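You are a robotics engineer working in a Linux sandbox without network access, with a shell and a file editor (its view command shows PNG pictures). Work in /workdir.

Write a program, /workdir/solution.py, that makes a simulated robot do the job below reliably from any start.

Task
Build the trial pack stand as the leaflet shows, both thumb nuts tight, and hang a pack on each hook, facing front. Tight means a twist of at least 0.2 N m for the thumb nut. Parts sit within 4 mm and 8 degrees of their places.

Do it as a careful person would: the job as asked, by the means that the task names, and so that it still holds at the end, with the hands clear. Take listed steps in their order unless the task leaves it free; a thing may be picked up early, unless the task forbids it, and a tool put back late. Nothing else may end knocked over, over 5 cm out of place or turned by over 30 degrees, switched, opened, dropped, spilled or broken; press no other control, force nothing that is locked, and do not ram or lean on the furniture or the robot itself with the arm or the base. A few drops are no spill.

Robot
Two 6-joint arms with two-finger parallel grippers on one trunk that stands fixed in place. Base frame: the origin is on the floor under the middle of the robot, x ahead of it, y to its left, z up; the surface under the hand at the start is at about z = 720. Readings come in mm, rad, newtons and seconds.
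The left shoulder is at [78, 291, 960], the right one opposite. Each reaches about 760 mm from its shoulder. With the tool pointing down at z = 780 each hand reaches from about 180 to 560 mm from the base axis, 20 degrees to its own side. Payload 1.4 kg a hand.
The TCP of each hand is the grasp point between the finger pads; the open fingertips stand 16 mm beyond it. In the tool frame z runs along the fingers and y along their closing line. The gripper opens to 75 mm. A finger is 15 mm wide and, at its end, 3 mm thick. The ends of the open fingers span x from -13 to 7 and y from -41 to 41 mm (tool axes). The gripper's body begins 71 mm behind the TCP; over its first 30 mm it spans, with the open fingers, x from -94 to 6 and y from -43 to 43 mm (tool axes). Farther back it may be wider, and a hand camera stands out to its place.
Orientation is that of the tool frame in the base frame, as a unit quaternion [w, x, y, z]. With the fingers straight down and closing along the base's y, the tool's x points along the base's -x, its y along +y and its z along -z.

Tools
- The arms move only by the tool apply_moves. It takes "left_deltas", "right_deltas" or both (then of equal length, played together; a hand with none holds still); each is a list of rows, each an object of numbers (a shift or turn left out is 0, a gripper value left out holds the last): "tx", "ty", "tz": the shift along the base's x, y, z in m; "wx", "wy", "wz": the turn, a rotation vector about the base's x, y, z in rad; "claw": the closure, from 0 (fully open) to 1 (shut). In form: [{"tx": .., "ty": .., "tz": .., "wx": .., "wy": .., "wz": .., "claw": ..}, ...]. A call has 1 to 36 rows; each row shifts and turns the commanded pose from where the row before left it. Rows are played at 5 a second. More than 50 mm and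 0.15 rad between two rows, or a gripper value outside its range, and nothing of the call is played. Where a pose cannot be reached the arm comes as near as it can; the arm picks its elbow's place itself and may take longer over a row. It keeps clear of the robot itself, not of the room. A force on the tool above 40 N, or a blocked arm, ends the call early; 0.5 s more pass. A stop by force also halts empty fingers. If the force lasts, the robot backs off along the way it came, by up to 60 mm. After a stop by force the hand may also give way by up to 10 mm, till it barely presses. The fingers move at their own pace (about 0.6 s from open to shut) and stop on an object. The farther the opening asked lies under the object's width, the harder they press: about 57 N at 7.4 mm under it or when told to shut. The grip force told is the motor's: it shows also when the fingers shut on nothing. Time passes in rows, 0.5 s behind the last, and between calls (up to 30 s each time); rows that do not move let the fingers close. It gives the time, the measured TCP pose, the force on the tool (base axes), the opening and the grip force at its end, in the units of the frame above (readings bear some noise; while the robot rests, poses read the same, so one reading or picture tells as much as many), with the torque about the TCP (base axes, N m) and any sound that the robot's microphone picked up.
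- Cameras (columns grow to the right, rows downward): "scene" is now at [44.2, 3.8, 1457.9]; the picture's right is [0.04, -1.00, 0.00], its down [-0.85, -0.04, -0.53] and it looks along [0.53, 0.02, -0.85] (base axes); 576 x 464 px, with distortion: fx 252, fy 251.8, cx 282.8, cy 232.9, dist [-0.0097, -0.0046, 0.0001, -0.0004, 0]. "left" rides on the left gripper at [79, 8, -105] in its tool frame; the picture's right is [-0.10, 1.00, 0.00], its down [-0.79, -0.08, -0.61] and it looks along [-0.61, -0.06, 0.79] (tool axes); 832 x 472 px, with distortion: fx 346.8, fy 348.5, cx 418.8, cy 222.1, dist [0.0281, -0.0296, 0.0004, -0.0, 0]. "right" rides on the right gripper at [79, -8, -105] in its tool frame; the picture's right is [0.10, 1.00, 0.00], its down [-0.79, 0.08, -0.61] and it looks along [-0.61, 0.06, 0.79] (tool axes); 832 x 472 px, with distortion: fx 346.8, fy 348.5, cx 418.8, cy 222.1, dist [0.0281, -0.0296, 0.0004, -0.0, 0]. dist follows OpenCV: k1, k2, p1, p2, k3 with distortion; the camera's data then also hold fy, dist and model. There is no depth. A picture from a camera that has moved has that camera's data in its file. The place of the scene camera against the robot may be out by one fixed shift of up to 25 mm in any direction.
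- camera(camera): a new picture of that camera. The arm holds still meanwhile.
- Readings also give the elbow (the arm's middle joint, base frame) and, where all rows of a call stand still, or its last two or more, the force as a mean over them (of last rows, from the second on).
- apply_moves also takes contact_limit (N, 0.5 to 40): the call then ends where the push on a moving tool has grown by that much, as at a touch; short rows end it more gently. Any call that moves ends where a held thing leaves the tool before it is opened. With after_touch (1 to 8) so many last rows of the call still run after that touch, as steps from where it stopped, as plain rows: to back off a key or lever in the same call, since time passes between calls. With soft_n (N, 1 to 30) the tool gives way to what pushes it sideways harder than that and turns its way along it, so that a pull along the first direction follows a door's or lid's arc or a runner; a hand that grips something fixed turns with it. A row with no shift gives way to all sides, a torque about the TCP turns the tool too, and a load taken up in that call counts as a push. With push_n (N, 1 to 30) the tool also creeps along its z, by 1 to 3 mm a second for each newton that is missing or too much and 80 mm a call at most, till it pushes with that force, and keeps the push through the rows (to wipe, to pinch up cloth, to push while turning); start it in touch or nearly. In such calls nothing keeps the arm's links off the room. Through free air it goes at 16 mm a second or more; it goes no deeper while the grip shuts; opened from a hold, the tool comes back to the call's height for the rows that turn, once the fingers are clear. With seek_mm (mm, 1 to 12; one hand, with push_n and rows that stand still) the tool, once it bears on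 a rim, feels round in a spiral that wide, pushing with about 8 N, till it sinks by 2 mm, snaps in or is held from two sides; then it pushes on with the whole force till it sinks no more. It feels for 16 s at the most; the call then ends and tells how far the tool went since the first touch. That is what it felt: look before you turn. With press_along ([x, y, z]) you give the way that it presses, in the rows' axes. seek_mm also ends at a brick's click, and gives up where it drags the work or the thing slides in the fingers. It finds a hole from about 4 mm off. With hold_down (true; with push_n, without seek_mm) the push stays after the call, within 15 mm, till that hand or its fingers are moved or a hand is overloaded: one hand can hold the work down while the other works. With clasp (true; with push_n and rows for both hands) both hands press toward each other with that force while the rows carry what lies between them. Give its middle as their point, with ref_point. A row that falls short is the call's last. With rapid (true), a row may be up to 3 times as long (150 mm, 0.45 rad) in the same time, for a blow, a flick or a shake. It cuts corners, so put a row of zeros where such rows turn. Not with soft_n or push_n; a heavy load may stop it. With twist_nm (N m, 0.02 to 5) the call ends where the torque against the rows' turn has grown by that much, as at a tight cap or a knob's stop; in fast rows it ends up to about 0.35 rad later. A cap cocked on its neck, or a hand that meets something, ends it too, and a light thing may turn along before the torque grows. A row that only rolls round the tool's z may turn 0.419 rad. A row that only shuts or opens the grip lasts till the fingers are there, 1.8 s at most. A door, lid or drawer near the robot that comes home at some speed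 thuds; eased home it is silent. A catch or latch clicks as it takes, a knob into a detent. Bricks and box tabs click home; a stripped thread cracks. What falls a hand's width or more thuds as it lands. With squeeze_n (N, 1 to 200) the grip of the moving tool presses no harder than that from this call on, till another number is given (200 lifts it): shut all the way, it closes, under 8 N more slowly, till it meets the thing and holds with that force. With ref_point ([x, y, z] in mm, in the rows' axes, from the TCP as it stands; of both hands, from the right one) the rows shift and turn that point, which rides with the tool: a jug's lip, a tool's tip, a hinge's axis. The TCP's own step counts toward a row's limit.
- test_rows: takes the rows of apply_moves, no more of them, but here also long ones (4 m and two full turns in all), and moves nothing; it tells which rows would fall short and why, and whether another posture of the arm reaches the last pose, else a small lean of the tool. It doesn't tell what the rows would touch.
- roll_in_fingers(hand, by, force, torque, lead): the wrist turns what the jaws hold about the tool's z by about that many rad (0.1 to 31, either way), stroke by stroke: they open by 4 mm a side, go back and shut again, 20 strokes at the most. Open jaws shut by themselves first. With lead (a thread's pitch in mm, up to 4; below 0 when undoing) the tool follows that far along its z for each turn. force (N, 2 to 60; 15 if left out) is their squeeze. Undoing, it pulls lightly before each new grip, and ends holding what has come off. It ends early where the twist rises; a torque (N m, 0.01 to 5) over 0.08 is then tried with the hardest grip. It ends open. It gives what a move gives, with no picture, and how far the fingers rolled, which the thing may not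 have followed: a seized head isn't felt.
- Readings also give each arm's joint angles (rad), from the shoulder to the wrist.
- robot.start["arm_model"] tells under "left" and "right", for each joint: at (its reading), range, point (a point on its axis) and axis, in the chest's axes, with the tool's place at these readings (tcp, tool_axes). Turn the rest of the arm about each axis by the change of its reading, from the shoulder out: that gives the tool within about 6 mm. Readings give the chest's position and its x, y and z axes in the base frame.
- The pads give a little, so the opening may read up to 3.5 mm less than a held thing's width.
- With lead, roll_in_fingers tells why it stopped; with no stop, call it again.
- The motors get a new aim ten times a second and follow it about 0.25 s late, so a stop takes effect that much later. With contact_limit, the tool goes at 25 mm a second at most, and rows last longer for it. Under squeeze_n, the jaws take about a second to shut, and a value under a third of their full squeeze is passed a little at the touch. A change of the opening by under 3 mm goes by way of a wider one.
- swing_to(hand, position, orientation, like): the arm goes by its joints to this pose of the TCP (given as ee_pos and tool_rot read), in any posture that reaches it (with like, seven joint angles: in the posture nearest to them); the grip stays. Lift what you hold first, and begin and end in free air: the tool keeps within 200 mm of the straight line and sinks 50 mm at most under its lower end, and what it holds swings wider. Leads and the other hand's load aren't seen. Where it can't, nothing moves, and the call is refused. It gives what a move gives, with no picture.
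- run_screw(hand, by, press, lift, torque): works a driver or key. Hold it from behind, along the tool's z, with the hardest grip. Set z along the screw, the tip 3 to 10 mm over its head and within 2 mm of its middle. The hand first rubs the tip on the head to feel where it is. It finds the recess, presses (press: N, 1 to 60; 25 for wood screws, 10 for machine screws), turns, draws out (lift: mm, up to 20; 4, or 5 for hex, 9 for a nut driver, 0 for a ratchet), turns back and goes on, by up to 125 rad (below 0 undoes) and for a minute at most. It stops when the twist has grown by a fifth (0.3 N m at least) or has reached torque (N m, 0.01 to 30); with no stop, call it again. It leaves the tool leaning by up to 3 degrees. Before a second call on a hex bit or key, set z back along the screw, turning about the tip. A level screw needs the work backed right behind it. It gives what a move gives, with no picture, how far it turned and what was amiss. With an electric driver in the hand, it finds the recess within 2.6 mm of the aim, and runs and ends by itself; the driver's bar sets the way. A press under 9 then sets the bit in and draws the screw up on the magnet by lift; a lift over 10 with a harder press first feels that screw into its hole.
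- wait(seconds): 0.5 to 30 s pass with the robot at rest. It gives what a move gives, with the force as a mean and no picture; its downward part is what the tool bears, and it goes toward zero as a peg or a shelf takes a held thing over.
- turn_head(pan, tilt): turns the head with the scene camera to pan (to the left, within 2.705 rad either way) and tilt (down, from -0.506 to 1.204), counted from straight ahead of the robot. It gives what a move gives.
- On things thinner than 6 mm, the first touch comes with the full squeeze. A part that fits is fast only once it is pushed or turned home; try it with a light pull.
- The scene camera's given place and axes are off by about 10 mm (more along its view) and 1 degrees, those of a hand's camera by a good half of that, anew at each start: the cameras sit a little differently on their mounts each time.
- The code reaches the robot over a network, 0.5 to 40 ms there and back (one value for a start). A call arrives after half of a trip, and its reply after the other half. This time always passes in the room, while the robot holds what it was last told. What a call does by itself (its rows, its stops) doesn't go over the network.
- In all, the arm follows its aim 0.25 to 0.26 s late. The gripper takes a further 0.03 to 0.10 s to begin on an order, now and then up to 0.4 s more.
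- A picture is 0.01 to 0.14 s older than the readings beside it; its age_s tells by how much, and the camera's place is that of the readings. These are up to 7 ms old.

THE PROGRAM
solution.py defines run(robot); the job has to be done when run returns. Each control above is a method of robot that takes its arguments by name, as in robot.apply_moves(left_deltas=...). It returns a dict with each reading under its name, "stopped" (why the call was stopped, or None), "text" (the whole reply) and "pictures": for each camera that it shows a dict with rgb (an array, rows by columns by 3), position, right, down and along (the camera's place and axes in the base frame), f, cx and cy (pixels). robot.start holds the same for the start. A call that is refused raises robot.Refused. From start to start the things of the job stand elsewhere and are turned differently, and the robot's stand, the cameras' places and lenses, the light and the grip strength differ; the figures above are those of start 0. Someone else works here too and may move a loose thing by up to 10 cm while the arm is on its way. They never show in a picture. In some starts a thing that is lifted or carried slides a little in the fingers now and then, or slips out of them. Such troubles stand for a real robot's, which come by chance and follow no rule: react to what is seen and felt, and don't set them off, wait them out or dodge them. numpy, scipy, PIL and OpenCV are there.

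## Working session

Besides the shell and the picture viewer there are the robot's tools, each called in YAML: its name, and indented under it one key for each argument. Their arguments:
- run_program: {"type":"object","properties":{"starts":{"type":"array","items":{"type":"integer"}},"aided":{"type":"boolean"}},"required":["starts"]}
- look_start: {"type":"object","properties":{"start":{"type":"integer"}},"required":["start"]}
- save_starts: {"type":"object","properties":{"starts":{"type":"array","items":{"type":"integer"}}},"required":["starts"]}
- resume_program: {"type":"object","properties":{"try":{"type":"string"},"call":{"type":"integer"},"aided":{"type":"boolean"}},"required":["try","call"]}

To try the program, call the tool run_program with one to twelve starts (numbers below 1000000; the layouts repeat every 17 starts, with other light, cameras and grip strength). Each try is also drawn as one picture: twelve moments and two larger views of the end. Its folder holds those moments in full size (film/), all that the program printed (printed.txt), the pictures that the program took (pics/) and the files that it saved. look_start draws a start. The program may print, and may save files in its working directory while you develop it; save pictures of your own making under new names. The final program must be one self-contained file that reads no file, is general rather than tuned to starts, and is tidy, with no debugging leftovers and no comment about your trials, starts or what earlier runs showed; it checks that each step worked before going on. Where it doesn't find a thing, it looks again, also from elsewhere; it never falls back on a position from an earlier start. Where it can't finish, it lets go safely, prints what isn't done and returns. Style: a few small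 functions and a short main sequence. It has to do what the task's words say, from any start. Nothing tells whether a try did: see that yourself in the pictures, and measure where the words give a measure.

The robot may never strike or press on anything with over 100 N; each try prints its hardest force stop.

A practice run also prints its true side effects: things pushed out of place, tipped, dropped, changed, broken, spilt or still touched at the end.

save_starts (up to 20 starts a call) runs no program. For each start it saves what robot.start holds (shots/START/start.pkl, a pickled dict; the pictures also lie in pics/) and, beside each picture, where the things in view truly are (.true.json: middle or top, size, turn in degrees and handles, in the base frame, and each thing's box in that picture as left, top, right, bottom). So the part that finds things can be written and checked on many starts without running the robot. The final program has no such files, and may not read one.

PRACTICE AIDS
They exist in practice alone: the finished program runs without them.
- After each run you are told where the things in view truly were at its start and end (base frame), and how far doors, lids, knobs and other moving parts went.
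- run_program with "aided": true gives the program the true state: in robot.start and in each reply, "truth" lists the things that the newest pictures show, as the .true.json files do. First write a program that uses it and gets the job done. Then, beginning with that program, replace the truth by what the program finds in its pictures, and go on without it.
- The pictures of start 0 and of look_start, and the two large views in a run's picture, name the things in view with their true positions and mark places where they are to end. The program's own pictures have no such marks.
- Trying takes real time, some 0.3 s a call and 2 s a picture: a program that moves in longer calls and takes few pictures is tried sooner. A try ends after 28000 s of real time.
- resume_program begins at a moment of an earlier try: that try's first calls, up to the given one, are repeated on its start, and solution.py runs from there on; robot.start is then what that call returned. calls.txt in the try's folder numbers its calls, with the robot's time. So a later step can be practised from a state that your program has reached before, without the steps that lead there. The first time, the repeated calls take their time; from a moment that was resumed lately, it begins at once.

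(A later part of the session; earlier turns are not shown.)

```bash
cd /workdir/dev; cat src/f_sight.py src/g_arms.py
```

```text
# ---------------------------------------------------------------- seeing the table

CELL = 5.0
GRID = np.stack(np.meshgrid(np.arange(150, 900, CELL), np.arange(-650, 650, CELL), [TABLE], indexing='ij'), -1)[:, :, 0]
SEEN, GOOD = 0.48, 0.62
SHIFTED, JOSTLED = spread(3, 3, 0.3, 0.2, 0.2, 3), spread(1.5, 1.5, 1.5, 2, 2, 2)


def opened(mask, cells):
    return cv2.morphologyEx(mask.astype(np.uint8), cv2.MORPH_OPEN, np.ones((cells, cells), np.uint8))


def depth_in(mask):
    """For each cell of a map how far it lies inside a mask."""
    return CELL * np.minimum(100, cv2.distanceTransform(mask.astype(np.uint8), cv2.DIST_L2, 5))


def window(name):
    """How far a pose that a search gives may be out."""
    return spread(3, 3, 3, 1.5, 1.5, 5 if KINDS[name].shape.radius < 70 else 2.5)


def cells(points):
    return np.clip(((points[..., :2] - GRID[0, 0, :2]) / CELL).round().astype(np.int32), 0, np.array(GRID.shape[:2]) - 1)


def on_map(layer, points):
    return layer[tuple(np.moveaxis(cells(points), -1, 0))]


class World(Belief):
    """The arms, the cameras and the parts as they are believed to be, and the room left between them."""

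    def __init__(self):
        super().__init__()
        self.add('table', Frame(None, shift(0, 0, TABLE)), spread(0, 0, 1, 0, 0, 0))
        self.parts, self.openings = [], {}
        self.room = self.floor = np.full(GRID.shape[:2], 100.0)
        self.table = self.room > 0

    def place(self, name, parent, pose, cov, about=None):
        self.put(name, parent, pose, cov, about)
        self.parts = [part for part in KINDS if part in self.parts or part == name]

    def forget(self, name):
        self.parts = [part for part in self.parts if part != name]

    def family(self, name):
        """A part and all that rides on it."""
        return [name] + [kin for part in self.parts if self.frames[part].parent == name for kin in self.family(part)]

    def screens(self, view, skip):
        """What can stand between a camera and a part."""
        eye = self.pose(view.camera)
        things = [(KINDS[name].shape, self.pose(name), -0.2) for name in self.parts if name not in skip]
        things += [(gripper_shape(round(opening), view.camera != hand + ' camera'), self.pose(hand), 1.0)
                   for hand, opening in self.openings.items()]
        return [(shape, inv(pose) @ eye, grown) for shape, pose, grown in things + [(DECK, EYE, -6.0)]]

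    def model(self, name):
        return fingers_shape(round(self.openings[name], 1)) if name in SIDE else KINDS[name].shape

    def fitted(self, view, name, within=None):
        """The best fit of a part, or of a hand's fingers, and the noise that the picture's blur gives it."""
        shape, (expected, cov) = self.model(name), self.relative(name, view.camera)
        sight = apply(expected, shape.middle * (name not in SIDE))
        ray = expected[:3, :3].T @ sight
        blur = (0.7 if view.camera == 'scene' else 0.35) * norm(sight) / view.focal[0]
        noise = spread(*[blur] * 3, *[0.1 + blur / min(shape.radius, 80) / DEG] * 3)
        noise[:3, :3] += np.outer(ray, ray) / 300 ** 2
        screens = [] if name in SIDE else self.screens(view, [name])
        fit = best_fit(view, shape, expected, noise + (cov if within is None else within), screens)
        if fit and (fit.surprise > 30 or name != 'base' and self.painted(view, shape, fit.pose, screens) < 0.5):
            fit.score = 0.0
        return fit, noise

    def observe(self, view, name, within=None):
        """Takes in a good fit. Gives its score, or None if the thing is not in view. If the fit is poor,
        it tries whether the part has shifted a little or the hand is not quite where it was thought to be."""
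        fit, noise = self.fitted(view, name, within)
        if fit and fit.score < GOOD and within is None and name in self.parts:
            before = self.cov.copy()
            self.loosen(name, SHIFTED if self.frames[name].parent == 'table' else JOSTLED)
            self.loosen(self.frames[view.camera].parent or view.camera, spread(2, 2, 2, 0.4, 0.4, 0.4))
            wider = self.fitted(view, name)[0]
            if wider and wider.score > max(SEEN + 0.05, fit.score + 0.12):
                fit = wider
            else:
                self.cov = before
        if fit and fit.score >= SEEN:
            self.absorb(name, view.camera, fit, noise * (1 + (max(0, 0.72 - fit.score) / 0.07) ** 2))
        return fit and fit.score

    def observe_all(self, view, names):
        """Observes parts, the plainest first; if they do not agree with that one, it begins with another."""
        extent = {name: KINDS[name].shape.lengths[view.visible(KINDS[name].shape, self.relative(name, view.camera)[0],
                                                               self.screens(view, [name]))[0]].sum() for name in names}
        names = sorted((name for name in names if extent[name] > 25), key=lambda name: -extent[name])
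        before, trials = (self.frames, self.cov), [(-1, {}, self.frames, self.cov)]
        for lead in names[:3]:
            self.frames, self.cov = deepcopy(before)
            scores = {name: self.observe(view, name) for name in sorted(names, key=lambda name: name != lead)}
            trials.append((np.mean([0.6 if score is None else score for score in scores.values()]), scores, self.frames, self.cov))
            if trials[-1][0] > GOOD:
                break
        _, scores, self.frames, self.cov = max(trials, key=lambda trial: trial[0])
        return scores

    def adopt(self, view, name, pose):
        """Takes a part to lie about at a pose if the picture bears that out."""
        self.place(name, 'table', pose, spread(80, 80, 0.3, 0.2, 0.2, 30))
        if (self.observe(view, name, window(name)) or 0) < SEEN:
            self.forget(name)
        return name in self.parts

    @staticmethod
    def painted(view, shape, pose, screens):
        """The share of a shape's lit spots that have their colour if it is at this pose in the camera's frame."""
        spots = view.visible(shape, pose, screens)[1]
        pixels = view.project(apply(pose, shape.spots[spots]))
        votes = view.lookup(view.colours(), pixels)[np.arange(len(spots)), shape.colours[spots]]
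        lit = (shape.colours[spots] < COLOURS.index('dark')) & (view.lookup(view.image, pixels).max(1) > 32)
        return (votes[lit].sum() + 1) / (lit.sum() + 1)

    def silhouettes(self, view, screens, margin):
        mask = np.zeros(view.size[::-1], np.uint8)
        for shape, back, _ in screens:
            for solid in shape.hulls:
                points = apply(inv(back), solid)
                if (points[:, 2] > 20).sum() > 2:
                    outline = cv2.convexHull(view.project(points[points[:, 2] > 20]).round().astype(np.int32))
                    cv2.fillConvexPoly(mask, outline, 1)
        return cv2.dilate(mask, np.ones((2 * margin + 1,) * 2, np.uint8)) > 0

    def candidates(self, view, name, near=None):
        """Poses at which the picture seems to show a part, best first."""
        kind, back = KINDS[name], inv(self.pose(view.camera))
        flat = [part for part in self.parts if part in ('base', 'holder') and kind.shape.radius < 100]
        screens = self.silhouettes(view, self.screens(view, self.family(name) + flat), 1)
        hints = view.colours()[..., COLOURS.index(kind.colour)] if kind.colour else np.abs(view.edges(1.5)) > 0.4
        hints = cv2.dilate((hints & ~screens).astype(np.uint8), np.ones((7, 7), np.uint8)) > 0
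        places = GRID[self.table & (GRID[..., 0] < 720) & (GRID[..., 1] > -450)]
        if near is not None:
            places = places[norm(places[:, :2] - near[:2], axis=1) < near[2]]
        for part in flat:
            on_it = (np.abs(apply(inv(self.pose(part)), places)[:, :2]) < KINDS[part].shape.high[:2]).all(1)
            places = places + np.outer(on_it, [0, 0, PLATE if part == 'base' else 10])
        found = []
        for rest in kind.rests[:1] if view.camera == 'scene' and name in PACKS and name not in self.frames else kind.rests:
            middles = apply(back, places[:, None] + apply(rest, kind.shape.middle) * [[1], [1.8]])
            likely = places[(view.inside(middles) & view.lookup(hints, view.project(middles))).any(1)]
            tiles = (likely[:, :2] // 100) @ [1, 100]
            for tile in np.unique(tiles):
                found += search_tile(view, back, kind.shape, likely[tiles == tile], rest, screens)
        best = []
        for score, pose in sorted(found, key=lambda entry: -entry[0])[:400]:
            if all(norm(untwist(inv(other) @ pose) * [1, 1, 1, 40, 40, 40]) > 14 for _, other in best):
                best.append((score, pose))
        return best[:6]

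    def map_room(self, view):
        """Maps, from a scene picture, the table and how far each place on it is from things that are not parts."""
        pixels = view.project(apply(inv(self.pose(view.camera)), GRID))
        light = np.log(cv2.GaussianBlur(view.image.mean(2), (0, 0), 0.8) + 20)
        slope = np.hypot(*np.gradient(light))
        pale = view.colours()[..., COLOURS.index('pale')]
        plain = pale & (slope < max(0.022, 4 * np.median(slope[pale])))
        own = self.silhouettes(view, self.screens(view, [])[:len(self.parts)], 7)
        free = opened(view.lookup(plain | own, pixels), 5)
        labels = cv2.connectedComponents(free, connectivity=4)[1]
        free = (labels == np.bincount(labels[(norm(GRID[..., :2] - [380, 0], axis=2) < 300) & (free > 0)]).argmax()).astype(np.uint8)
        table = cv2.fillConvexPoly(np.zeros_like(free), cv2.convexHull(cv2.findNonZero(free)), 1)
        clutter = opened(1 - opened(depth_in(table) * (1 - free) < 25, 9), 8) * (GRID[..., 0] > 260)
        self.table = depth_in(1 - table) < 40
        self.floor = depth_in(free)
        self.room = depth_in(1 - clutter) - depth_in(clutter)


# ---------------------------------------------------------------- moving the arms

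OTHER = {'left': 'right', 'right': 'left'}
WOBBLE = spread(0.8, 0.8, 0.8, 0.25, 0.25, 0.25)
JOINT_REACH = np.array([400, 450, 350, 240, 170, 120])
LEEWAY = 0.05
TUCKED = np.array([0, -0.3, 1.9, 1.35, 0, 0])


def read_angles(reply, hand):
    angles = np.delete(reply[hand + '_joint angles'], 2) - [0, 0, 0, 0, np.pi / 2, 0]
    pose = forward(hand, angles * np.where([1, 0, 0, 0, 1, 1], -SIDE[hand], 1))
    pose[:3, 3] = reply[hand + '_ee_pos']
    return inverse(hand, pose)


def aimed_at(point, yaw, pitch, back=0.0):
    """The pose of a tool that points at a point from some way back."""
    return shift(*point) @ rz(yaw) @ ry(-pitch) @ DOWN @ shift(0, 0, -back)


def size(step, lever=100.0):
    return np.hypot(norm(step[:3]), lever * norm(step[3:]))


def line(corners, pace):
    """Joint angles along straight lines through some corners, about pace mm apart."""
    path = []
    for start, end in zip(corners, corners[1:]):
        count = int(np.ceil(norm((end - start) * JOINT_REACH) / pace))
        path += list(np.linspace(start, end, count + 1)[1:])
    return path


class Arms(World):
    """Moves the arms between the things on the table. Poses given to it are true ones, not read ones."""

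    def __init__(self, robot):
        super().__init__()
        self.robot, self.reply = robot, robot.start
        for hand in SIDE:
            self.add(hand + ' joints', Joints(hand, read_angles(self.reply, hand)), Joints.PRIOR)
            self.add(hand, Frame(hand + ' joints', EYE), WOBBLE)
            self.openings[hand] = self.reply[hand + '_width']

    def joints(self, hand):
        return self.frames[hand + ' joints']

    def reading(self, hand):
        return forward(hand, self.joints(hand).angles)

    def angles_for(self, hand, tool):
        return self.joints(hand).reading_for(tool @ inv(self.frames[hand].local))

    def held(self, hand):
        return next((part for part in self.parts if self.frames[part].parent == hand), None)

    def read(self, reply):
        self.reply = reply
        for hand in SIDE:
            joints, angles = self.joints(hand), read_angles(reply, hand)
            kept = np.exp(-norm((angles - joints.angles) * JOINT_REACH) / 200)
            joints.angles, self.openings[hand] = angles, reply[hand + '_width']
            joints.correct(0)
            self.fade(hand, kept, WOBBLE)
        return reply['stopped']

    def play(self, hand, steps, opening=None, pace=45.0, **options):
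        """Shifts and turns the commanded pose step by step. Gives the reason if it was stopped."""
        rows = []
        for step in np.array(steps, float):
            count = int(max(norm(step[:3]) / pace, norm(step[3:]) / 0.145)) + 1
            row = dict(zip(('tx', 'ty', 'tz', 'wx', 'wy', 'wz'), map(float, np.r_[step[:3] / 1000, step[3:]] / count)))
            rows += [row if opening is None else {**row, 'claw': 1 - opening / 75}] * count
        for first in range(0, len(rows), 36):
            if self.read(self.robot.apply_moves(**{hand + '_deltas': rows[first:first + 36]}, **options)):
                return self.reply['stopped']

    def follow(self, hand, path, **options):
        """Runs through some joint angles."""
        poses = [self.reading(hand)] + [forward(hand, angles) for angles in path]
        return self.play(hand, [between(*pair) for pair in zip(poses, poses[1:])], **options)

    def miss(self, hand, goal):
        return between(self.reading(hand), forward(hand, self.angles_for(hand, goal)))

    def glide(self, hand, goal, leg=20.0, tolerance=0.8, rounds=5, **options):
        """Goes straight to a pose, making up for friction and sag by the readings after each leg."""
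        start = self.pose(hand)
        way = between(start, goal)
        for part in np.linspace(0, 1, int(size(way) / leg) + 2)[1:]:
            if part < 1 or size(way) > tolerance:
                self.insist(self.play(hand, [self.miss(hand, stepped(start, part * way))], **options))
        for _ in range(rounds):
            if size(self.miss(hand, goal)) < tolerance:
                break
            self.insist(self.play(hand, [0.7 * self.miss(hand, goal)], **options))
        return size(self.miss(hand, goal))

    @staticmethod
    def insist(stopped):
        if stopped:
            raise Setback(f'the arm was stopped: {stopped}')

    def jaws(self, hand, opening, **options):
        self.play(hand, np.zeros((2, 6)), opening, **options)

    def bodies(self, hand, opening=None):
        """What moves with a hand: shapes and their poses in the tool's frame."""
        back = inv(self.pose(hand))
        return ([(gripper_shape(round(max(opening or 0, self.openings[hand]))), EYE)]
                + [(KINDS[name].shape, back @ self.pose(name)) for name in self.family(hand)[1:]])

    def obstacles(self, *skip):
        """The shapes and poses of all things but these and what rides on them."""
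        skip = [name for thing in skip for name in self.family(thing)]
        return ([(KINDS[name].shape, self.pose(name)) for name in self.parts if name not in skip] + [(DECK, EYE)]
                + [(gripper_shape(round(self.openings[hand])), self.pose(hand)) for hand in SIDE if hand not in skip])

    def clearance(self, bodies, tool, obstacles, limit=30.0, table=True):
        """Things that are not parts are taken to be tall, and taller toward their middle."""
        for shape, offset in bodies:
            pose = tool @ offset
            dots = apply(pose, shape.dots)
            room, height = on_map(self.room, dots), dots[:, 2] - TABLE
            limit = min(limit, height.min() if table else limit,
                        np.maximum(room, (height - 100 + 1.5 * np.minimum(room, 0)) / 1.5).min())
            for other, where in obstacles:
                limit = gap(shape, pose, other, where, limit) if limit > 0 else limit
        return limit

    def elbow_room(self, hand, angles):
        """The clearance between an arm at some angles and the other one."""
        other = limbs(OTHER[hand], self.joints(OTHER[hand]).angles)
        return norm(limbs(hand, angles)[:, None] - other, axis=2).min() - 110

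    def route(self, hand, end, opening):
        """Joint angles that lead to the end clear of all things: directly, over a raised way or round about."""
        joints, bodies, obstacles = self.joints(hand), self.bodies(hand, opening), self.obstacles(hand)
        start = joints.angles
        clear = lambda angles: self.clearance(bodies, joints.true_pose(angles), obstacles, min(40, self.elbow_room(hand, angles)))
        tucked = lambda angles, share: angles + share * (TUCKED - angles) * [0, 1, 1, 1, 0, 0]
        ends = [(angles, clear(angles) - 3) for angles in (start, end)]

        def raised(angles, height):
            higher = inverse(hand, shift(0, 0, height) @ forward(hand, angles))
            return higher if leeway(higher) > LEEWAY else angles - [0, height / 400, 0, 0, 0, 0]

        def safe(angles, margin):
            needed = min(margin, *(room + 0.15 * norm((angles - near) * JOINT_REACH) for near, room in ends))
            return leeway(angles) > min(0, leeway(start)) and clear(angles) >= needed

        ways = [[]] + [[raised(start, up), raised(end, down)] for up, down in
                       sorted(product((0, 50, 110, 180), repeat=2), key=sum)[1:]]
        ways += [[tucked(raised(start, up), share), tucked(raised(end, up), share)] for share, up in product((0.5, 1), (0, 60))]
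        about = [[raised(start, CHANCE.uniform(0, 80)), raised((start + end) / 2 + CHANCE.normal(0, 0.3, 6), 120),
                  raised(end, CHANCE.uniform(0, 80))] for _ in range(40)]
        for margin, choices in ((38, ways), (22, ways + about), (10, ways + about)):
            for way in choices:
                path = line([start, *way, end], 28)
                if all(safe(path[index], margin) for index in CHANCE.permutation(len(path))):
                    return path
        raise Blocked('there is no free way for the arm')

    def travel(self, hand, goal, opening=None):
        """Goes to a pose in free air."""
        end = self.angles_for(hand, goal)
        if leeway(end) < 0:
            raise Blocked('a pose is out of reach')
        load = self.held(hand)
        path = self.route(hand, end, opening) or [end]
        self.insist(self.follow(hand, path if load else path[::-1][::2][::-1], opening=opening))
        if size(self.miss(hand, goal)) > 40:
            raise Setback('the arm fell short')

    def park(self, *hands):
        for hand in hands:
            goal = shift(60, 300 * SIDE[hand]) @ rz(70 * SIDE[hand]) @ aimed_at((220, 0, 1000), 0, 5)
            if size(self.miss(hand, goal)) > 50:
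                self.travel(hand, goal)
```

```bash
cd /workdir/dev; cat src/h_look.py src/i_plan.py
```

```text
# ---------------------------------------------------------------- looking for things

SWEEP = [(330, 0), (250, 230), (420, -160), (450, 260), (250, -200), (550, 0), (260, 430), (220, 30), (560, 400), (560, -250)]


class Eyes(Arms):
    """Takes pictures from where they tell the most, and finds the parts in them."""

    def __init__(self, robot):
        super().__init__(robot)
        self.view, self.sure = None, set()

    def picture(self, camera):
        self.view = View(self.robot.camera(camera=camera)['pictures'][camera], camera + ' camera' * (camera in SIDE))
        return self.view

    def calibrate(self, hand):
        """Finds how a camera sits on its hand from the outline of the fingers."""
        view = View(self.robot.start['pictures'][hand], hand + ' camera')
        self.add(view.camera, Frame(hand, inv(self.reading(hand)) @ view.told), spread(5, 5, 5, 0.6, 0.6, 0.6))
        for point in SWEEP[:5]:
            fit, noise = self.fitted(view, hand)
            if fit and fit.score > 0.74:
                return self.absorb(hand, view.camera, fit, noise)
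            self.travel(hand, aimed_at((point[0], 250 * SIDE[hand], 980), 0, 10))
            view = self.picture(hand)
        raise Setback('the fingers cannot be made out')

    def look(self, hand, only=KINDS):
        """Takes in a picture from a hand and gives the parts that it shows where they were expected."""
        view = self.picture(hand)
        away = {name: norm(apply(self.relative(name, view.camera)[0], KINDS[name].shape.middle)) for name in self.parts}
        scores = self.observe_all(view, [name for name in away if name in only and away[name] < 400 + KINDS[name].shape.radius])
        seen = {name for name, score in scores.items() if (score or 0) >= SEEN}
        for name in seen:
            if scores[name] > GOOD - 0.04 and away[name] < 320 + KINDS[name].shape.radius:
                if name not in PACKS or name not in self.sure and self.read_label(view, name):
                    self.sure.add(name)
        return seen

    def read_label(self, view, name):
        """A pack's front bears its name at mid height, its back a bar code low down. Turns the model to match."""
        pose = self.relative(name, view.camera)[0]
        eye = inv(pose)[:3, 3]
        side = EYE if eye[1] < 0 else rz(180)
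        points = apply(pose @ side, [(x, -10.1, z) for z in (17.5, 38.5) for x in range(-12, 13, 2)])
        hidden = any(shape.hides(back[:3, 3], apply(back, points), grown).any() for shape, back, grown in self.screens(view, [name]))
        if hidden or abs(eye[1]) < 0.35 * norm(eye) or not view.inside(points).all():
            return False
        low, middle = view.lookup(view.image, view.project(points)).reshape(2, -1).mean(1)
        if max(low, middle) < 1.15 * min(low, middle):
            return False
        if (middle < low) != (eye[1] < 0):
            self.swap(name, rz(180))
        return True

    def viewpoints(self, hand, point, dislike, backs=(90, 150, 220), avoid=()):
        """Free poses from which a hand's camera sees a point; dislike rates the lines of sight."""
        choices = np.array(list(product(range(-165, 180, 15), (-15, 0, 15, 30, 45, 60), backs)))
        tools = np.array([aimed_at(point, *choice) @ shift(0.42 * choice[2] - 35) for choice in choices])
        angles, eyes = self.joints(hand).reading_for(tools), (tools @ self.frames[hand + ' camera'].local)[:, :3, 3]
        costs = (dislike(unit(point - eyes)) + choices[:, 2] / 250 + 0.03 / np.maximum(leeway(angles), 0.01)
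                 + norm((angles - self.joints(hand).angles) * JOINT_REACH, axis=1) / 1000)
        bodies, obstacles = self.bodies(hand, 75), self.obstacles(hand)
        for index in np.argsort(np.where(leeway(angles) > LEEWAY, costs, np.inf))[:(leeway(angles) > LEEWAY).sum()]:
            ray = np.array([eyes[index], point + 28 * unit(eyes[index] - point)])
            if (not any(shape.hides(apply(inv(pose), ray[0]), apply(inv(pose), ray[1:]))[0] for shape, pose in obstacles)
                    and self.elbow_room(hand, angles[index]) > 24
                    and self.clearance(bodies, tools[index], obstacles + list(avoid)) > 24):
                yield tools[index]

    def peer(self, hand, point, dislike=lambda sights: 2 * abs(sights[:, 2] + 0.8), **options):
        """Looks at a point from the best viewpoint that can be got to. Gives what is seen, or None."""
        for tool in islice(self.viewpoints(hand, np.array(point, float), dislike, **options), 3):
            with suppress(Blocked):
                self.travel(hand, tool, 75)
                return self.look(hand)

    def free_hands(self, point):
        return [hand for hand in sorted(SIDE, key=lambda hand: -SIDE[hand] * point[1]) if not self.held(hand)]

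    def examine(self, name):
        """Looks at a part closely, from two sides if need be. Tells whether it is there."""
        shape, sights = KINDS[name].shape, []
        self.sure.discard(name)
        for _ in range(3):
            pose = self.pose(name)
            point = apply(pose, shape.middle)
            face = pose[:3, 1] * (name in PACKS)
            dislike = lambda rays: (2 * abs(rays[:, 2] + 0.75) - 3 * abs(rays @ face)
                                    + sum(4 * np.maximum(0, rays @ sight - 0.6) for sight in sights))
            for hand in self.free_hands(point):
                self.park(OTHER[hand])
                seen = self.peer(hand, point, dislike, backs=(150, 210) if shape.radius > 100 else (90, 150, 220))
                if seen is not None:
                    sights.append(unit(point - self.pose(hand + ' camera')[:3, 3]))
                    break
            if name in self.sure or not sights or name not in (seen or ()) and len(sights) > 1:
                break
        return name in self.sure

    def spot(self, view, name, near=None):
        """Takes a part to be where a picture shows it best."""
        found = []
        for _, pose in self.candidates(view, name, near):
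            self.place(name, 'table', pose, spread(80, 80, 0.3, 0.2, 0.2, 30))
            fit = self.fitted(view, name, window(name))[0]
            found.append((fit.score if fit else 0, pose))
        self.forget(name)
        found = [(score, pose) for score, pose in found if not any(
            name == other and norm(pose[:3, 3] - place) < 15 for other, place in self.mistakes)]
        return bool(found) and self.adopt(view, name, max(found, key=lambda entry: entry[0])[1])

    def searches(self, last):
        """Pictures to search in, each with the circle to search: around the last known place, then everywhere."""
        if last is not None and self.free_hands(last):
            hand = self.free_hands(last)[0]
            if self.peer(hand, (*last[:2], TABLE), backs=(200, 260)) is not None:
                yield self.view, (*last[:2], 140)
        self.park(*SIDE)
        scene = self.picture('scene')
        yield from [(scene, None)] * 2
        for point in sorted(SWEEP, key=lambda point: 0 if last is None else norm(last[:2] - point)):
            for hand in self.free_hands(point)[:1]:
                self.park(OTHER[hand])
                if self.peer(hand, (*point, TABLE), backs=(150, 200)) is not None:
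                    yield self.view, (*point, 170)

    def locate(self, name):
        """Finds a part that is not where it was thought to be, or has not been seen yet."""
        last = self.pose(name)[:3, 3] if name in self.parts else None
        self.forget(name)
        self.sure.discard(name)
        self.mistakes = []
        for view, near in self.searches(last):
            if self.spot(view, name, near):
                if self.examine(name):
                    return
                self.mistakes.append((name, self.pose(name)[:3, 3]))
                self.forget(name)
        raise Setback(f'the {name} cannot be found')

    def find(self, name):
        """Makes sure that a part has been seen from close by."""
        if name not in self.sure and not (name in self.parts and self.examine(name)):
            self.locate(name)

    def survey(self):
        """Finds all parts from the head, then checks them, and with them the arms, from the hands."""
        self.mistakes = []
        for hand in SIDE:
            self.calibrate(hand)
        self.park(*SIDE)
        self.read(self.robot.turn_head(pan=0.0, tilt=1.05))
        scene = self.picture('scene')
        self.put('scene', None, scene.told, spread(14, 14, 16, 1, 1, 1))
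        self.spot(scene, 'base')
        if self.spot(scene, 'holder'):
            self.fill_holder()
        self.map_room(scene)
        for name in ['bar'] + NUTS + PACKS:
            self.spot(scene, name)
        for hand, yaw in product(SIDE, (20, 60)):
            self.park(OTHER[hand])
            sight = apply(rz(-yaw * SIDE[hand]), (0.65, 0, -0.75))
            self.peer(hand, self.pose('base')[:3, 3] if 'base' in self.parts else (450, 0, TABLE),
                      lambda rays: -8 * rays @ sight, backs=(150, 210))
        self.map_room(scene)
        self.find('holder')
        if POSTS[0] not in self.frames:
            self.fill_holder()
        for name in ['base'] + POSTS + HOOKS + ['bar'] + NUTS + PACKS:
            self.find(name)
        self.map_room(scene)

    def fill_holder(self):
        for name, seat in IN_HOLDER.items():
            self.place(name, 'holder', self.pose('holder') @ seat, spread(1.5, 0.7, 0.4, 1, 1, 2))


# ---------------------------------------------------------------- planning

HOP, STANDOFF = 6.0, 65.0
NUT_REACH, ROD_ROOM = 425.0, 370.0


def vacancy(things):
    """A map of how far each place is from the footprints of some things."""
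    mask = np.ones(GRID.shape[:2], np.uint8)
    for shape, pose in things:
        cv2.fillConvexPoly(mask, cv2.convexHull(cells(apply(pose, shape.corners))[:, ::-1].copy()), 0)
    return depth_in(mask)


def cheapest_way(costs, goals, direct):
    """costs holds a row for the start, some for goals and the rest for places between, and a column for each grip.
    Gives the total and the hops as (from, grip, to)."""
    rows = np.arange(len(costs))
    onward, layers, ways = np.where((rows > 0) & (rows <= goals), 0, np.inf), [], []
    for hops in range(3):
        ends = (costs + onward[:, None]).argmin(0)
        totals = costs + (costs + onward[:, None]).min(0)
        layers.insert(0, (totals.argmin(1), ends))
        place, way = 0, []
        for grips, ends in layers:
            way.append((place, grips[place], ends[grips[place]]))
            place = way[-1][2]
        ways += [(totals[0].min(), way)] if direct or hops else []
        onward = np.where(rows > goals, totals.min(1) + HOP, np.inf)
    return min(ways, key=lambda entry: entry[0])


def awkwardness(places):
    """How badly the base, at each place (x, y, yaw), stands for turning its nuts and for hanging its packs."""
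    centre, spin = places[..., 0] + 1j * places[..., 1], np.exp(1j * places[..., 2] * DEG)
    cost = (np.angle(spin * 1j) / (25 * DEG)) ** 2
    for side in SIDE.values():
        stud = centre + spin * complex(-side * SOCKET_X, SOCKET_Y)
        tip = centre + spin * complex(-side * HOOK_PITCH, SOCKET_Y + ROD_TIP[1])
        cost += np.maximum(0, (abs(stud - complex(60, 300 * side)) - NUT_REACH) / 12) ** 2
        cost += np.maximum(0, (ROD_ROOM - tip.real) / 15) ** 2
    return cost


def flat(pose):
    return np.array([pose[0, 3], pose[1, 3], np.arctan2(pose[1, 0], pose[0, 0]) / DEG])


def on_table(place):
    return shift(place[0], place[1], TABLE) @ rz(place[2])


class Planner(Eyes):
    """Chooses hands, grips, places to put things aside and the way of the base."""

    def resting_places(self, name, keep_clear):
        kind = KINDS[name]
        free = np.minimum(self.floor + 5, vacancy(self.obstacles(name, *SIDE) + keep_clear))
        spots = CHANCE.permutation(GRID[(free > 25) & (GRID[..., 0] < 580) & (np.abs(GRID[..., 1] - 80) < 400)])[:5000]
        places = (shift(*spot) @ rz(CHANCE.uniform(0, 360)) @ kind.rests[0] for spot in spots)
        return list(islice((place for place in places if on_map(free, apply(place, kind.shape.dots)).min() > 20), 250))

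    def strain(self, hand, tools):
        """A cost that grows toward the joints' limits."""
        slack = leeway(self.joints(hand).reading_for(tools))
        return np.where(slack > LEEWAY, 0.1 / np.maximum(slack, LEEWAY), np.inf)

    def grip_costs(self, grips, places, entry=shift(0, 0, 45), standoff=STANDOFF):
        """For each place the cost of each grip with the left hand, then with the right."""
        tools = places[:, None] @ np.array([grip.pose for grip in grips])
        lowest = (tools[..., 2, :3] @ gripper_shape(round(grips[0].opening)).corners.T).min(-1) + tools[..., 2, 3]
        costs = np.where(lowest > TABLE + 1.5, [grip.cost / 2 for grip in grips], np.inf)
        stages = (tools, tools @ shift(0, 0, -standoff), entry @ tools)
        return np.hstack([costs + np.max([self.strain(hand, stage) for stage in stages], 0) for hand in SIDE])

    def tightness(self, name, grip, place, obstacles):
        """A cost that grows as the open hand comes near other things on its way to a grip."""
        bodies, own = [(gripper_shape(round(grip.opening)), EYE)], KINDS[name].shape
        room = 9.0
        for back in (0, 20, 40, STANDOFF):
            tool = place @ grip.pose @ shift(0, 0, -back)
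            room = self.clearance(bodies, tool, obstacles, room, table=False)
            if room < 1.5 or gap(bodies[0][0], tool, own, place, 2) < 1.5:
                return np.inf
        return (9 - room) / 3

    def plan(self, name, goals, entry, keep_clear=None):
        """The first hop of the cheapest way for a part to one of its goals, which it enters from the pose entry.
        With keep_clear the part is only put aside. Gives the hand, the grip, the pose and whether that is a goal."""
        grips, obstacles = KINDS[name].grips, self.obstacles(name, *SIDE)
        places = np.array([self.pose(name), *goals, *self.resting_places(name, keep_clear or [])])
        costs = self.grip_costs(grips, places)
        checked = np.zeros(costs.shape, bool)
        costs[1:len(goals) + 1] = self.grip_costs(grips, np.array(goals), entry, 25) + [0 if grip.fits else np.inf for grip in grips * 2]
        for _ in range(1500):
            total, way = cheapest_way(costs, len(goals), keep_clear is None)
            fresh = [(row, column) for start, column, end in way for row in (start, end) if not checked[row, column]]
            if total == np.inf:
                break
            if not fresh:
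                _, column, end = way[0]
                return list(SIDE)[column // len(grips)], grips[column % len(grips)], places[end], end <= len(goals)
            row, column = fresh[0]
            grip, twins = grips[column % len(grips)], [column % len(grips), column % len(grips) + len(grips)]
            if row == 0 or row > len(goals):
                costs[row, twins] += self.tightness(name, grip, places[row], obstacles + (keep_clear or []) * bool(row))
            elif keep_clear is None:
                costs[row, twins] += sum(self.tightness(name, grip, place, obstacles) for place in (places[row], entry @ places[row]))
            checked[row, twins] = True
            costs += 0.02 * ~checked
        raise Setback(f'there is no way to take the {name} to its place')

    def base_way(self):
        """Places (x, y, yaw) along which the base can be dragged to where the whole job is within reach."""
        start, riders = flat(self.pose('base')), self.family('base') + self.family('holder')
        fixed = np.minimum(np.minimum(self.room, self.floor + 20), vacancy([(HOLDER.shape, self.pose('holder'))]))
        rim = BASE.shape.dots[BASE.shape.dots[:, 2] == 0][::2, :2] @ [1, 1j]
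        loose = {name: apply(self.pose(name), KINDS[name].shape.dots[::len(KINDS[name].shape.dots) // 12])[:, :2] @ [1, 1j]
                 for name in self.parts if name not in riders}

        def ways(plans):
            corners = np.concatenate([np.broadcast_to(start, plans[:, :1].shape), plans], 1)
            return np.linspace(corners[:, :-1], corners[:, 1:], 13, axis=2)[:, :, 1:].reshape(len(plans), -1, 3)

        def costs(way):
            centre, spin = (way[..., 0] + 1j * way[..., 1])[..., None], np.exp(1j * way[..., 2:] * DEG)
            points = centre + spin * rim
            room = on_map(fixed, np.stack([points.real, points.imag], -1)).min(2)
            cost = (np.maximum(0, 22 - room) ** 2).mean(1) / 25 + (np.maximum(0, 25 - room[:, -1]) / 10) ** 2
            cost += np.abs(np.diff(points, axis=1, prepend=[[complex(*start[:2]) + np.exp(1j * start[2] * DEG) * rim]] * len(way))).max(2).sum(1) / 300
            for name, dots in loose.items():
                local = (dots - centre) / spin
                apart = np.maximum(abs(local.real) - 140, abs(local.imag) - 60).min((1, 2))
                cost += np.clip((28 - apart) / 10, 0, 1) * (3 if name in HOOKS else 0.8)
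            return cost + awkwardness(way[:, -1])

        found = []
        for yaw in [yaw for yaw in (-450, -90, 270) if abs(yaw - start[2]) < 230] * 2:
            mean, deviation = np.linspace(start, (410, 30, yaw), 4)[1:], np.tile([50.0, 60, 35], (3, 1))
            for _ in range(25):
                plans = CHANCE.normal(mean, deviation, (120, 3, 3))
                elite = plans[np.argsort(costs(ways(plans)))[:14]]
                mean, deviation = elite.mean(0), 0.5 * deviation + 0.5 * elite.std(0)
            found.append(ways(mean[None]))
        return min(found, key=lambda way: costs(way)[0])[0]

    def stroke(self, way):
        """The hand and the grip on a socket that drag the base farthest along a way, and the number of places."""
        places = np.array([self.pose('base')] + [on_table(place) for place in way])
        obstacles, best = self.obstacles('base', *SIDE), (0, None, None, 0)
        costs = self.grip_costs(BASE.grips, places)
        reaches = np.cumprod(costs < np.inf, 0).sum(0) - 1
        merits = reaches - np.where(np.arange(len(places))[:, None] <= reaches, costs, 0).max(0)
        for column in np.argsort(-merits):
            grip, merit = BASE.grips[column % len(BASE.grips)], merits[column]
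            if merit <= best[0]:
                break
            merit -= self.tightness('base', grip, places[0], self.obstacles('base', *SIDE) + self.riders('base'))
            bodies, count = [(gripper_shape(round(grip.opening)), EYE)], 0
            while merit > best[0] and count < reaches[column] and self.clearance(bodies, places[count + 1] @ grip.pose, obstacles, 9) > 8:
                count += 1
            if merit - reaches[column] + count > best[0]:
                best = (merit - reaches[column] + count, list(SIDE)[column // len(BASE.grips)], grip, count)
        if not best[3]:
            raise Setback('the base cannot be gripped')
        return best[1:]

    def riders(self, name):
        return [(KINDS[part].shape, self.pose(part)) for part in self.family(name)[1:]]
```

```bash
cd /workdir/dev; cat src/j_hands.py src/k_fit.py src/l_job.py tail.py; cat lg
```

```text
# ---------------------------------------------------------------- taking and leaving things

class Hands(Planner):
    """Takes parts up, carries them and lets them go."""

    def grasp(self, name, hand, grip):
        """Shuts a hand on a part, looking twice on the way."""
        self.park(OTHER[hand])
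        self.travel(hand, self.pose(name) @ grip.pose @ shift(0, 0, -STANDOFF), grip.opening)
        for back in (27, 0):
            if name not in self.look(hand):
                self.sure -= set(self.family(name) + [self.frames[name].parent])
                self.withdraw(hand, 40 - back)
                raise Setback(f'the {name} is not where it was')
            self.glide(hand, self.pose(name) @ grip.pose @ shift(0, 0, -back), tolerance=0.8 + back / 20)
        self.jaws(hand, 0, squeeze_n=KINDS[name].squeeze)
        if not -4.5 < self.openings[hand] - grip.width < 1.5:
            self.loosen(name, SHIFTED)
            self.sure.discard(name)
            self.let_go(hand, grip)
            raise Setback(f'the fingers did not close on the {name} as they should')

    def pick_up(self, name, hand, grip):
        self.grasp(name, hand, grip)
        pads = self.pose(hand) @ grip.centre
        askew = untwist(inv(pads) @ self.pose(name) @ grip.pose @ grip.centre)
        pose = pads @ twist(askew * [1, 0, 1, 0, 1, 0]) @ inv(grip.pose @ grip.centre)
        self.place(name, hand, pose, spread(1.2, 0.3, 1.2, 0.7, 2, 0.7), pads)
        self.grips[hand] = grip
        self.glide(hand, shift(0, 0, 45) @ self.pose(hand), leg=16, rounds=0)
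        self.check_load(hand)

    def allow_slide(self, hand, askew, sunk):
        """Allows for a part having shifted and turned a little between the pads, and having sunk by some mm."""
        name, pads = self.held(hand), self.pose(hand) @ self.grips[hand].centre
        down = sunk * np.r_[pads[2, :3] * [1, 0, 1], 0, 0, 0]
        self.loosen(name, askew ** 2 * spread(1, 0.1, 1, 0.3, 3, 0.3) + np.outer(down, down), pads)

    def check_load(self, hand):
        """Looks at a part in the hand."""
        name, grip = self.held(hand), self.grips[hand]
        for amount in (1, 2, 3):
            self.allow_slide(hand, amount, 6 * amount)
            if self.openings[hand] < grip.width - 4.5:
                break
            if name in self.look(hand):
                return
        self.place(name, 'table', self.pose(name), SHIFTED)
        self.sure.discard(name)
        raise Setback(f'the {name} has slipped out of the hand')

    def tool_for(self, hand, pose):
        """Where a hand has to be for the part in it to be at a pose."""
        return pose @ inv(self.frames[self.held(hand)].local)

    def withdraw(self, hand, distance):
        self.play(hand, [np.r_[-distance * self.pose(hand)[:3, 2], 0, 0, 0]], pace=15)

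    def let_go(self, hand, grip):
        self.jaws(hand, grip.opening, squeeze_n=200)
        self.withdraw(hand, 50)

    def set_down(self, hand, place):
        name = self.held(hand)
        self.travel(hand, self.tool_for(hand, shift(0, 0, 40) @ place))
        self.check_load(hand)
        resting = self.tool_for(hand, place)
        self.glide(hand, shift(0, 0, 4) @ resting, tolerance=1.2)
        self.play(hand, [[0, 0, -5.5, 0, 0, 0]], pace=3)
        self.place(name, 'table', place, spread(3, 3, 0.3, 0.2, 0.2, 3))
        self.let_go(hand, self.grips[hand])
        if name not in self.look(hand):
            self.sure.discard(name)
            raise Setback(f'the {name} is not where it was put')

    def fetch(self, name, seat, entry):
        """Takes a part so that it can be fitted at its seat, putting it down and taking it anew if need be."""
        for _ in range(4):
            self.find(name)
            hand, grip, place, last = self.plan(name, [seat @ twin for twin in KINDS[name].twins], seat @ entry @ inv(seat))
            self.pick_up(name, hand, grip)
            if last:
                self.swap(name, inv(place) @ seat)
                return hand
            self.set_down(hand, place)
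        raise Setback(f'the {name} cannot be gripped as it has to be')

    def put_aside(self, name, goals, keep_clear):
        self.find(name)
        hand, grip, place, _ = self.plan(name, goals, EYE, keep_clear)
        self.pick_up(name, hand, grip)
        self.set_down(hand, place)

    def drag_base(self, way):
        """Drags the base along a way by one of its sockets, watching how it twists between the fingers."""
        hand, grip, count = self.stroke(way)
        self.grasp('base', hand, grip)
        offset = inv(on_table(flat(self.pose('base')))) @ self.pose(hand)
        led = lambda: on_table(flat(self.pose(hand) @ inv(offset)))
        for place in way[:count][::-1][::4][::-1]:
            lag = inv(led()) @ on_table(flat(self.pose('base')))
            stopped = self.play(hand, [self.miss(hand, shift(0, 0, 1) @ on_table(place) @ inv(lag) @ offset)], pace=12)
            self.place('base', 'table', led() @ lag, spread(2, 2, 0.5, 0.3, 0.3, 3), shift(*self.pose(hand)[:3, 3]))
            if stopped or 'base' not in self.look(hand):
                break
        self.loosen('base', SHIFTED)
        self.let_go(hand, grip)
        self.sure.discard('base')
        self.find('base')
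        return way[count:] if norm((flat(self.pose('base')) - way[count - 1])[:2]) < 20 else []


# ---------------------------------------------------------------- fitting parts together

SEATS = {**{name: ('base', shift(x, SOCKET_Y, SOCKET_FLOOR)) for name, x in zip(POSTS, (-SOCKET_X, SOCKET_X))},
         'bar': ('base', shift(0, SOCKET_Y, SOCKET_FLOOR + SHOULDER)),
         **{name: (post, shift(0, 0, SHOULDER + BAR_HEIGHT)) for name, post in zip(NUTS, POSTS)},
         **{name: ('bar', shift(x, 0, BAR_HEIGHT)) for name, x in zip(HOOKS, (-HOOK_PITCH, 0, HOOK_PITCH))},
         **{name: (hook, shift(0, -30, ROD_Z + 3.3 - HOLE_TOP)) for name, hook in zip(PACKS, HOOKS)}}
ASIDE = [(0, 0), (0, 0), (1, 0), (-1, 0), (0, 1), (0, -1), (0, 0), (1.5, 1.5), (-1.5, -1.5), (1.5, -1.5), (-1.5, 1.5)]


def finished(name, base):
    """The pose that a part has in the finished stand."""
    return base if name == 'base' else finished(SEATS[name][0], base) @ SEATS[name][1]


class Fitter(Hands):
    """Leads a held part into its seat while the other hand's camera watches."""

    def seat(self, name):
        parent, local = SEATS[name]
        pose = self.pose(parent) @ local
        if name == 'bar':
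            left, right = (apply(inv(pose) @ self.pose(post), (0, 0, STUD_TOP)) for post in POSTS)
            pose = pose @ shift(*(left + right)[:2] / 2) @ rz((right - left)[1] / (2 * SOCKET_X) / DEG)
        return pose

    def offset(self, name):
        return inv(self.seat(name)) @ self.pose(name)

    def aim(self, hand, offset):
        """The tool's pose that puts the held part at an offset from its seat."""
        return self.tool_for(hand, self.seat(self.held(hand)) @ offset)

    def bring(self, name, entry):
        """Gets a part and holds it at an offset from its seat."""
        hand = self.fetch(name, self.seat(name), entry)
        self.travel(hand, self.aim(hand, shift(0, 0, 15) @ entry))
        self.check_load(hand)
        return hand

    def watch(self, hand, point, axes=(1, 0), backs=(70, 110, 160, 230)):
        """Has the other hand look at a point of the seat from the side, across each of the given axes in turn."""
        name, gripper = self.held(hand), gripper_shape(round(self.grips[hand].opening))
        avoid = [(gripper, self.aim(hand, EYE) @ shift(0, 0, -back)) for back in (0, 50)]
        point, last = apply(self.seat(name), point), np.zeros(3)
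        for axis in self.seat(name)[:3, axes].T:
            self.allow_slide(hand, 0.1, 6)
            seen = self.peer(OTHER[hand], point, lambda rays: 3 * abs(rays[:, 2] + 0.45) + 4 * abs(rays @ axis)
                             + 4 * abs(rays @ last), backs=backs, avoid=avoid)
            if seen is None:
                raise Setback(f'the seat of the {name} cannot be looked at')
            if name not in seen:
                self.check_load(hand)
            last = unit((point - self.pose(OTHER[hand] + ' camera')[:3, 3]) * [1, 1, 0])

    def glance(self, hand, askew=0.15):
        """Takes in another picture from the watching hand."""
        name = self.held(hand)
        self.allow_slide(hand, askew, 2)
        if name not in self.look(OTHER[hand], ['base', 'bar', *POSTS, name, SEATS[name][0]]):
            self.check_load(hand)

    def height(self, name, point=(0, 0, 0)):
        """How far a point of a part is above its place."""
        return apply(self.offset(name), point)[2] - point[2]

    def sink(self, hand, offset, gain=0.5, press=7.0):
        """Lowers the held part to an offset from its seat in even steps, which keep the joints' friction steady.
        Ends early when the hand trails its command by press mm; gives how far it trails."""
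        behind = 0.0
        while (miss := self.miss(hand, self.aim(hand, offset)))[2] < -1.5 and behind < press:
            start = self.pose(hand)
            self.insist(self.play(hand, [gain * miss * [1, 1, 0, 1, 1, 1] - [0, 0, 4, 0, 0, 0]]))
            behind += 4 + between(start, self.pose(hand))[2]
        return max(0, behind)

    def engage(self, hand, mouth, point=(0, 0, 0), lean=0.0, lift=20.0):
        """Gets a point of the held part past the height where it meets its seat. If it bears on a rim instead,
        the hand lifts it and tries again a little aside."""
        name, tilted = self.held(hand), shift(*point) @ ry(lean) @ shift(*-np.array(point))
        for aside in ASIDE:
            self.sink(hand, shift(*aside, mouth + 6) @ tilted, gain=0.7, press=20)
            self.glance(hand)
            behind = self.sink(hand, shift(*aside, mouth - 7) @ tilted)
            self.glance(hand, 0.6)
            if self.height(name, point) < mouth - 3.5:
                return
            self.play(hand, [self.miss(hand, self.aim(hand, shift(*aside, mouth + lift) @ tilted)) + [0, 0, behind, 0, 0, 0]], pace=8)
            self.glance(hand, 0.3)
            self.look(hand, ['base', 'bar', *POSTS, name])
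        raise Setback(f'the {name} does not go into its seat')

    def release(self, hand, play):
        """Lets a part go in its seat, where it has some play, and looks at it from both hands."""
        name = self.held(hand)
        self.place(name, SEATS[name][0], self.seat(name), play, self.seat(name))
        self.let_go(hand, self.grips[hand])
        return name in self.look(hand) | self.look(OTHER[hand])

    def fit_post(self, name):
        hand = self.bring(name, shift(0, 0, 42))
        self.watch(hand, (0, 0, 50))
        self.engage(hand, SOCKET_TOP - SOCKET_FLOOR + 1)
        self.sink(hand, shift(0, 0, 3))
        self.release(hand, spread(0.4, 0.4, 6, 0.7, 0.7, 1.5))
        self.park(OTHER[hand])

    def fit_bar(self, hand=None):
        """Sets one eye over its stud, then the other."""
        mouth, eyes = STUD_TOP - SHOULDER, [(-SOCKET_X, 0, 0), (SOCKET_X, 0, 0)]
        if hand is None:
            hand = self.bring('bar', shift(0, 0, 42) @ ry(-3))
            self.watch(hand, (0, 0, mouth), backs=(130, 180, 240))
            checkpoint(self, 'bar above')
        for _ in range(4):
            waiting = [eye for eye in eyes if self.height('bar', eye) > mouth - 3.5]
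            if waiting:
                both = len(waiting) == 2
                self.engage(hand, mouth, waiting[0], 3 * np.sign(waiting[0][0]) * (1 if both else -1), 20 if both else 11)
        self.sink(hand, shift(0, 0, 2), gain=0.7)
        self.glance(hand)
        self.release(hand, spread(2, 2, 3, 1.5, 1, 1))
        self.park(OTHER[hand])


# ---------------------------------------------------------------- the job

class Job(Fitter):
    def __init__(self, robot):
        super().__init__(robot)
        self.grips = {}

    def set_base(self):
        """Brings the base to where both arms can work on it, after clearing its way."""
        self.find('base')
        for tolerance in (3, 3, 5, 8):
            now = awkwardness(flat(self.pose('base')))
            way = self.base_way() if now > tolerance else None
            if way is None or now < awkwardness(way[-1]) + tolerance:
                return
            swept = [(BASE.shape, on_table(place)) for place in way[::-2]]
            stand = [(KINDS[name].shape, finished(name, swept[0][1])) for name in POSTS]
            for name in ['bar'] + NUTS + PACKS + HOOKS:
                near = on_map(vacancy(swept), apply(self.pose(name), KINDS[name].shape.dots)).min() < 16
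                if near and self.frames[name].parent == 'table':
                    self.put_aside(name, [finished(name, swept[0][1]) @ twin for twin in KINDS[name].twins], swept[::2] + stand)
            while len(way):
                way = self.drag_base(way)
        raise Setback('the base has not got to its place')


# ======== development tail
import pickle as _pk, time as _tm, os as _os, sys as _sys, traceback as _tb
exec(open('/workdir/dev/dbg.py').read())
np.set_printoptions(precision=1,suppress=True,linewidth=220)
_LOG=open('log.txt','w',buffering=1);_T0=_tm.time()
def log(*a): print(*a,file=_LOG)
class Proxy:
    def __init__(s,r): s.r=r;s.n=0;s.start=r.start;s.Refused=r.Refused;s.truth={};s.last=r.start
    def __getattr__(s,k):
        f=getattr(s.r,k)
        def g(**kw):
            o=f(**kw);s.n+=1
            if k=='test_rows': s.n-=1;return o
            if k=='camera':
                if 'truth' in o: s.truth=o['truth']
                s.pic=o['pictures'][kw['camera']];return o
            s.last=o;h='left' if 'left_deltas' in kw or kw.get('hand')=='left' else 'right'
            rows=kw.get(h+'_deltas',[]);d=[sum(r.get(a,0) for r in rows)*(1000 if a[0]=='t' else 57.3) for a in('tx','ty','tz','wx','wy','wz')]
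            log(f"    #{s.n} {k[:5]} {h[0]} n{len(rows)} {np.array(d)}",{a:b for a,b in kw.items() if 'deltas' not in a and a!='hand'} or '',o.get(h+'_ee_pos'),'F',o.get(h+'_ft_force'),'w',o.get(h+'_width'),o.get(h+'_grasp_force'),o.get('stopped') or '',*[f'{a}={b}' for a,b in o.items() if 'sound' in a or 'heard' in a])
            if k in('roll_in_fingers',) or 'seek_mm' in kw or 'twist_nm' in kw: log('     ',{a:b for a,b in o.items() if a not in s.start})
            return o
        return g
def _wrap(cls,name,show=None):
    f=getattr(cls,name)
    def g(self,*a,**k):
        log(f'{_tm.time()-_T0:.0f}s #{self.robot.n} {name}',*[x if isinstance(x,str) else f'grip(p{x.pitch} w{x.width} b{x.centre[2,3]:.0f})' if isinstance(x,Grip) else x[:3,3] if getattr(x,'shape',0)==(4,4) else '' for x in a])
        try: r=f(self,*a,**k)
        except Setback as e:
            if not getattr(e,'told',0): log('  !!',name,e);e.told=1
            raise
        if show: log('   ->',show(r))
        return r
    setattr(cls,name,g)
for _c,_ns in ((Arms,'travel'),(Eyes,'examine locate survey'),(Planner,'plan base_way'),(Fitter,'bring watch engage release'),(Hands,'grasp check_load set_down fetch put_aside drag_base let_go')):
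    for _n in _ns.split(): _wrap(_c,_n)
_gl=Fitter.glance
def _glance(self,hand,*a): _gl(self,hand,*a);rel(self,self.held(hand))
Fitter.glance=_glance
_wrap(Fitter,'sink',lambda r:round(r,1));_wrap(Eyes,'spot',str);_wrap(Arms,'glide',lambda r:round(r,2))
_oa=World.observe_all
def _observe_all(self,view,names):
    sc=_oa(self,view,names);n=self.robot.n
    log(f'   #{n} {view.camera}',' '.join(f"{k.split()[0][:3]}{k.split()[-1][0]}:{'-' if v is None else int(v*100)}" for k,v in sc.items()))
    cv2.imwrite(f'ov_{n:04d}.jpg',overlay(self,view,list(sc),scores=sc)[...,::-1],[1,88])
    return sc
World.observe_all=_observe_all
def checkpoint(job,tag):
    d=dict(job.__dict__);p=d.pop('robot');d['reply']={k:v for k,v in d['reply'].items() if k!='pictures'};d['view']=None
    fr={k:(type(f).__name__,f.__dict__) for k,f in d.pop('frames').items()};gr={h:g.__dict__ for h,g in d.pop('grips').items()}
    _pk.dump((p.n,d,fr,gr),open(f'ck_{p.n:04d}.pkl','wb'));log(f'==== checkpoint {tag} call {p.n}')
def restore(job,f):
    n,d,fr,gr=_pk.load(open(f,'rb'));job.__dict__.update(d);job.robot.n=n;job.frames={}
    for k,(t,dd) in fr.items(): o=object.__new__(globals()[t]);o.__dict__.update(dd);job.frames[k]=o
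    for h,dd in gr.items(): o=object.__new__(Grip);o.__dict__.update(dd);job.grips[h]=o
    job.read(job.robot.start)
def rel(job,name): log('REL',name,untwist(job.offset(name))*[1,1,1,57.3,57.3,57.3],'sd',np.sqrt(np.diag(job.relative(name,SEATS[name][0])[1]))*[1,1,1,57.3,57.3,57.3])
def state(job):
    for n in job.parts: T=job.pose(n);log(f'  {n:12s} on {job.frames[n].parent:10s}',apply(T,KINDS[n].shape.middle),round(yaw_of(T),1),'tilt',round(np.degrees(np.arccos(min(1,T[2,2]))),1),n in job.sure)
def run(robot):
    job=Job(Proxy(robot))
    try: exec(open('/workdir/dev/script.py').read(),{**globals(),'job':job,'robot':job.robot})
    except Exception as e: log(_tb.format_exc());print('FAILED',repr(e))
    state(job);print('calls',job.robot.n,'time',round(_tm.time()-_T0))
#!/bin/sh
# lg RUN [from-regex]: compact log
grep -v '^    #[0-9]* apply\| on table \| on holder \|^  File\|~~\|^    [a-z]' /workdir/runs/$1*/log.txt | sed -n "/${2:-.}/,\$p" | sed 's/  */ /g; s/^[0-9]*s //; s/ camera//' | grep -v ' glide \|^ -> [0-9.]*$' | cut -c1-${3:-150}
```

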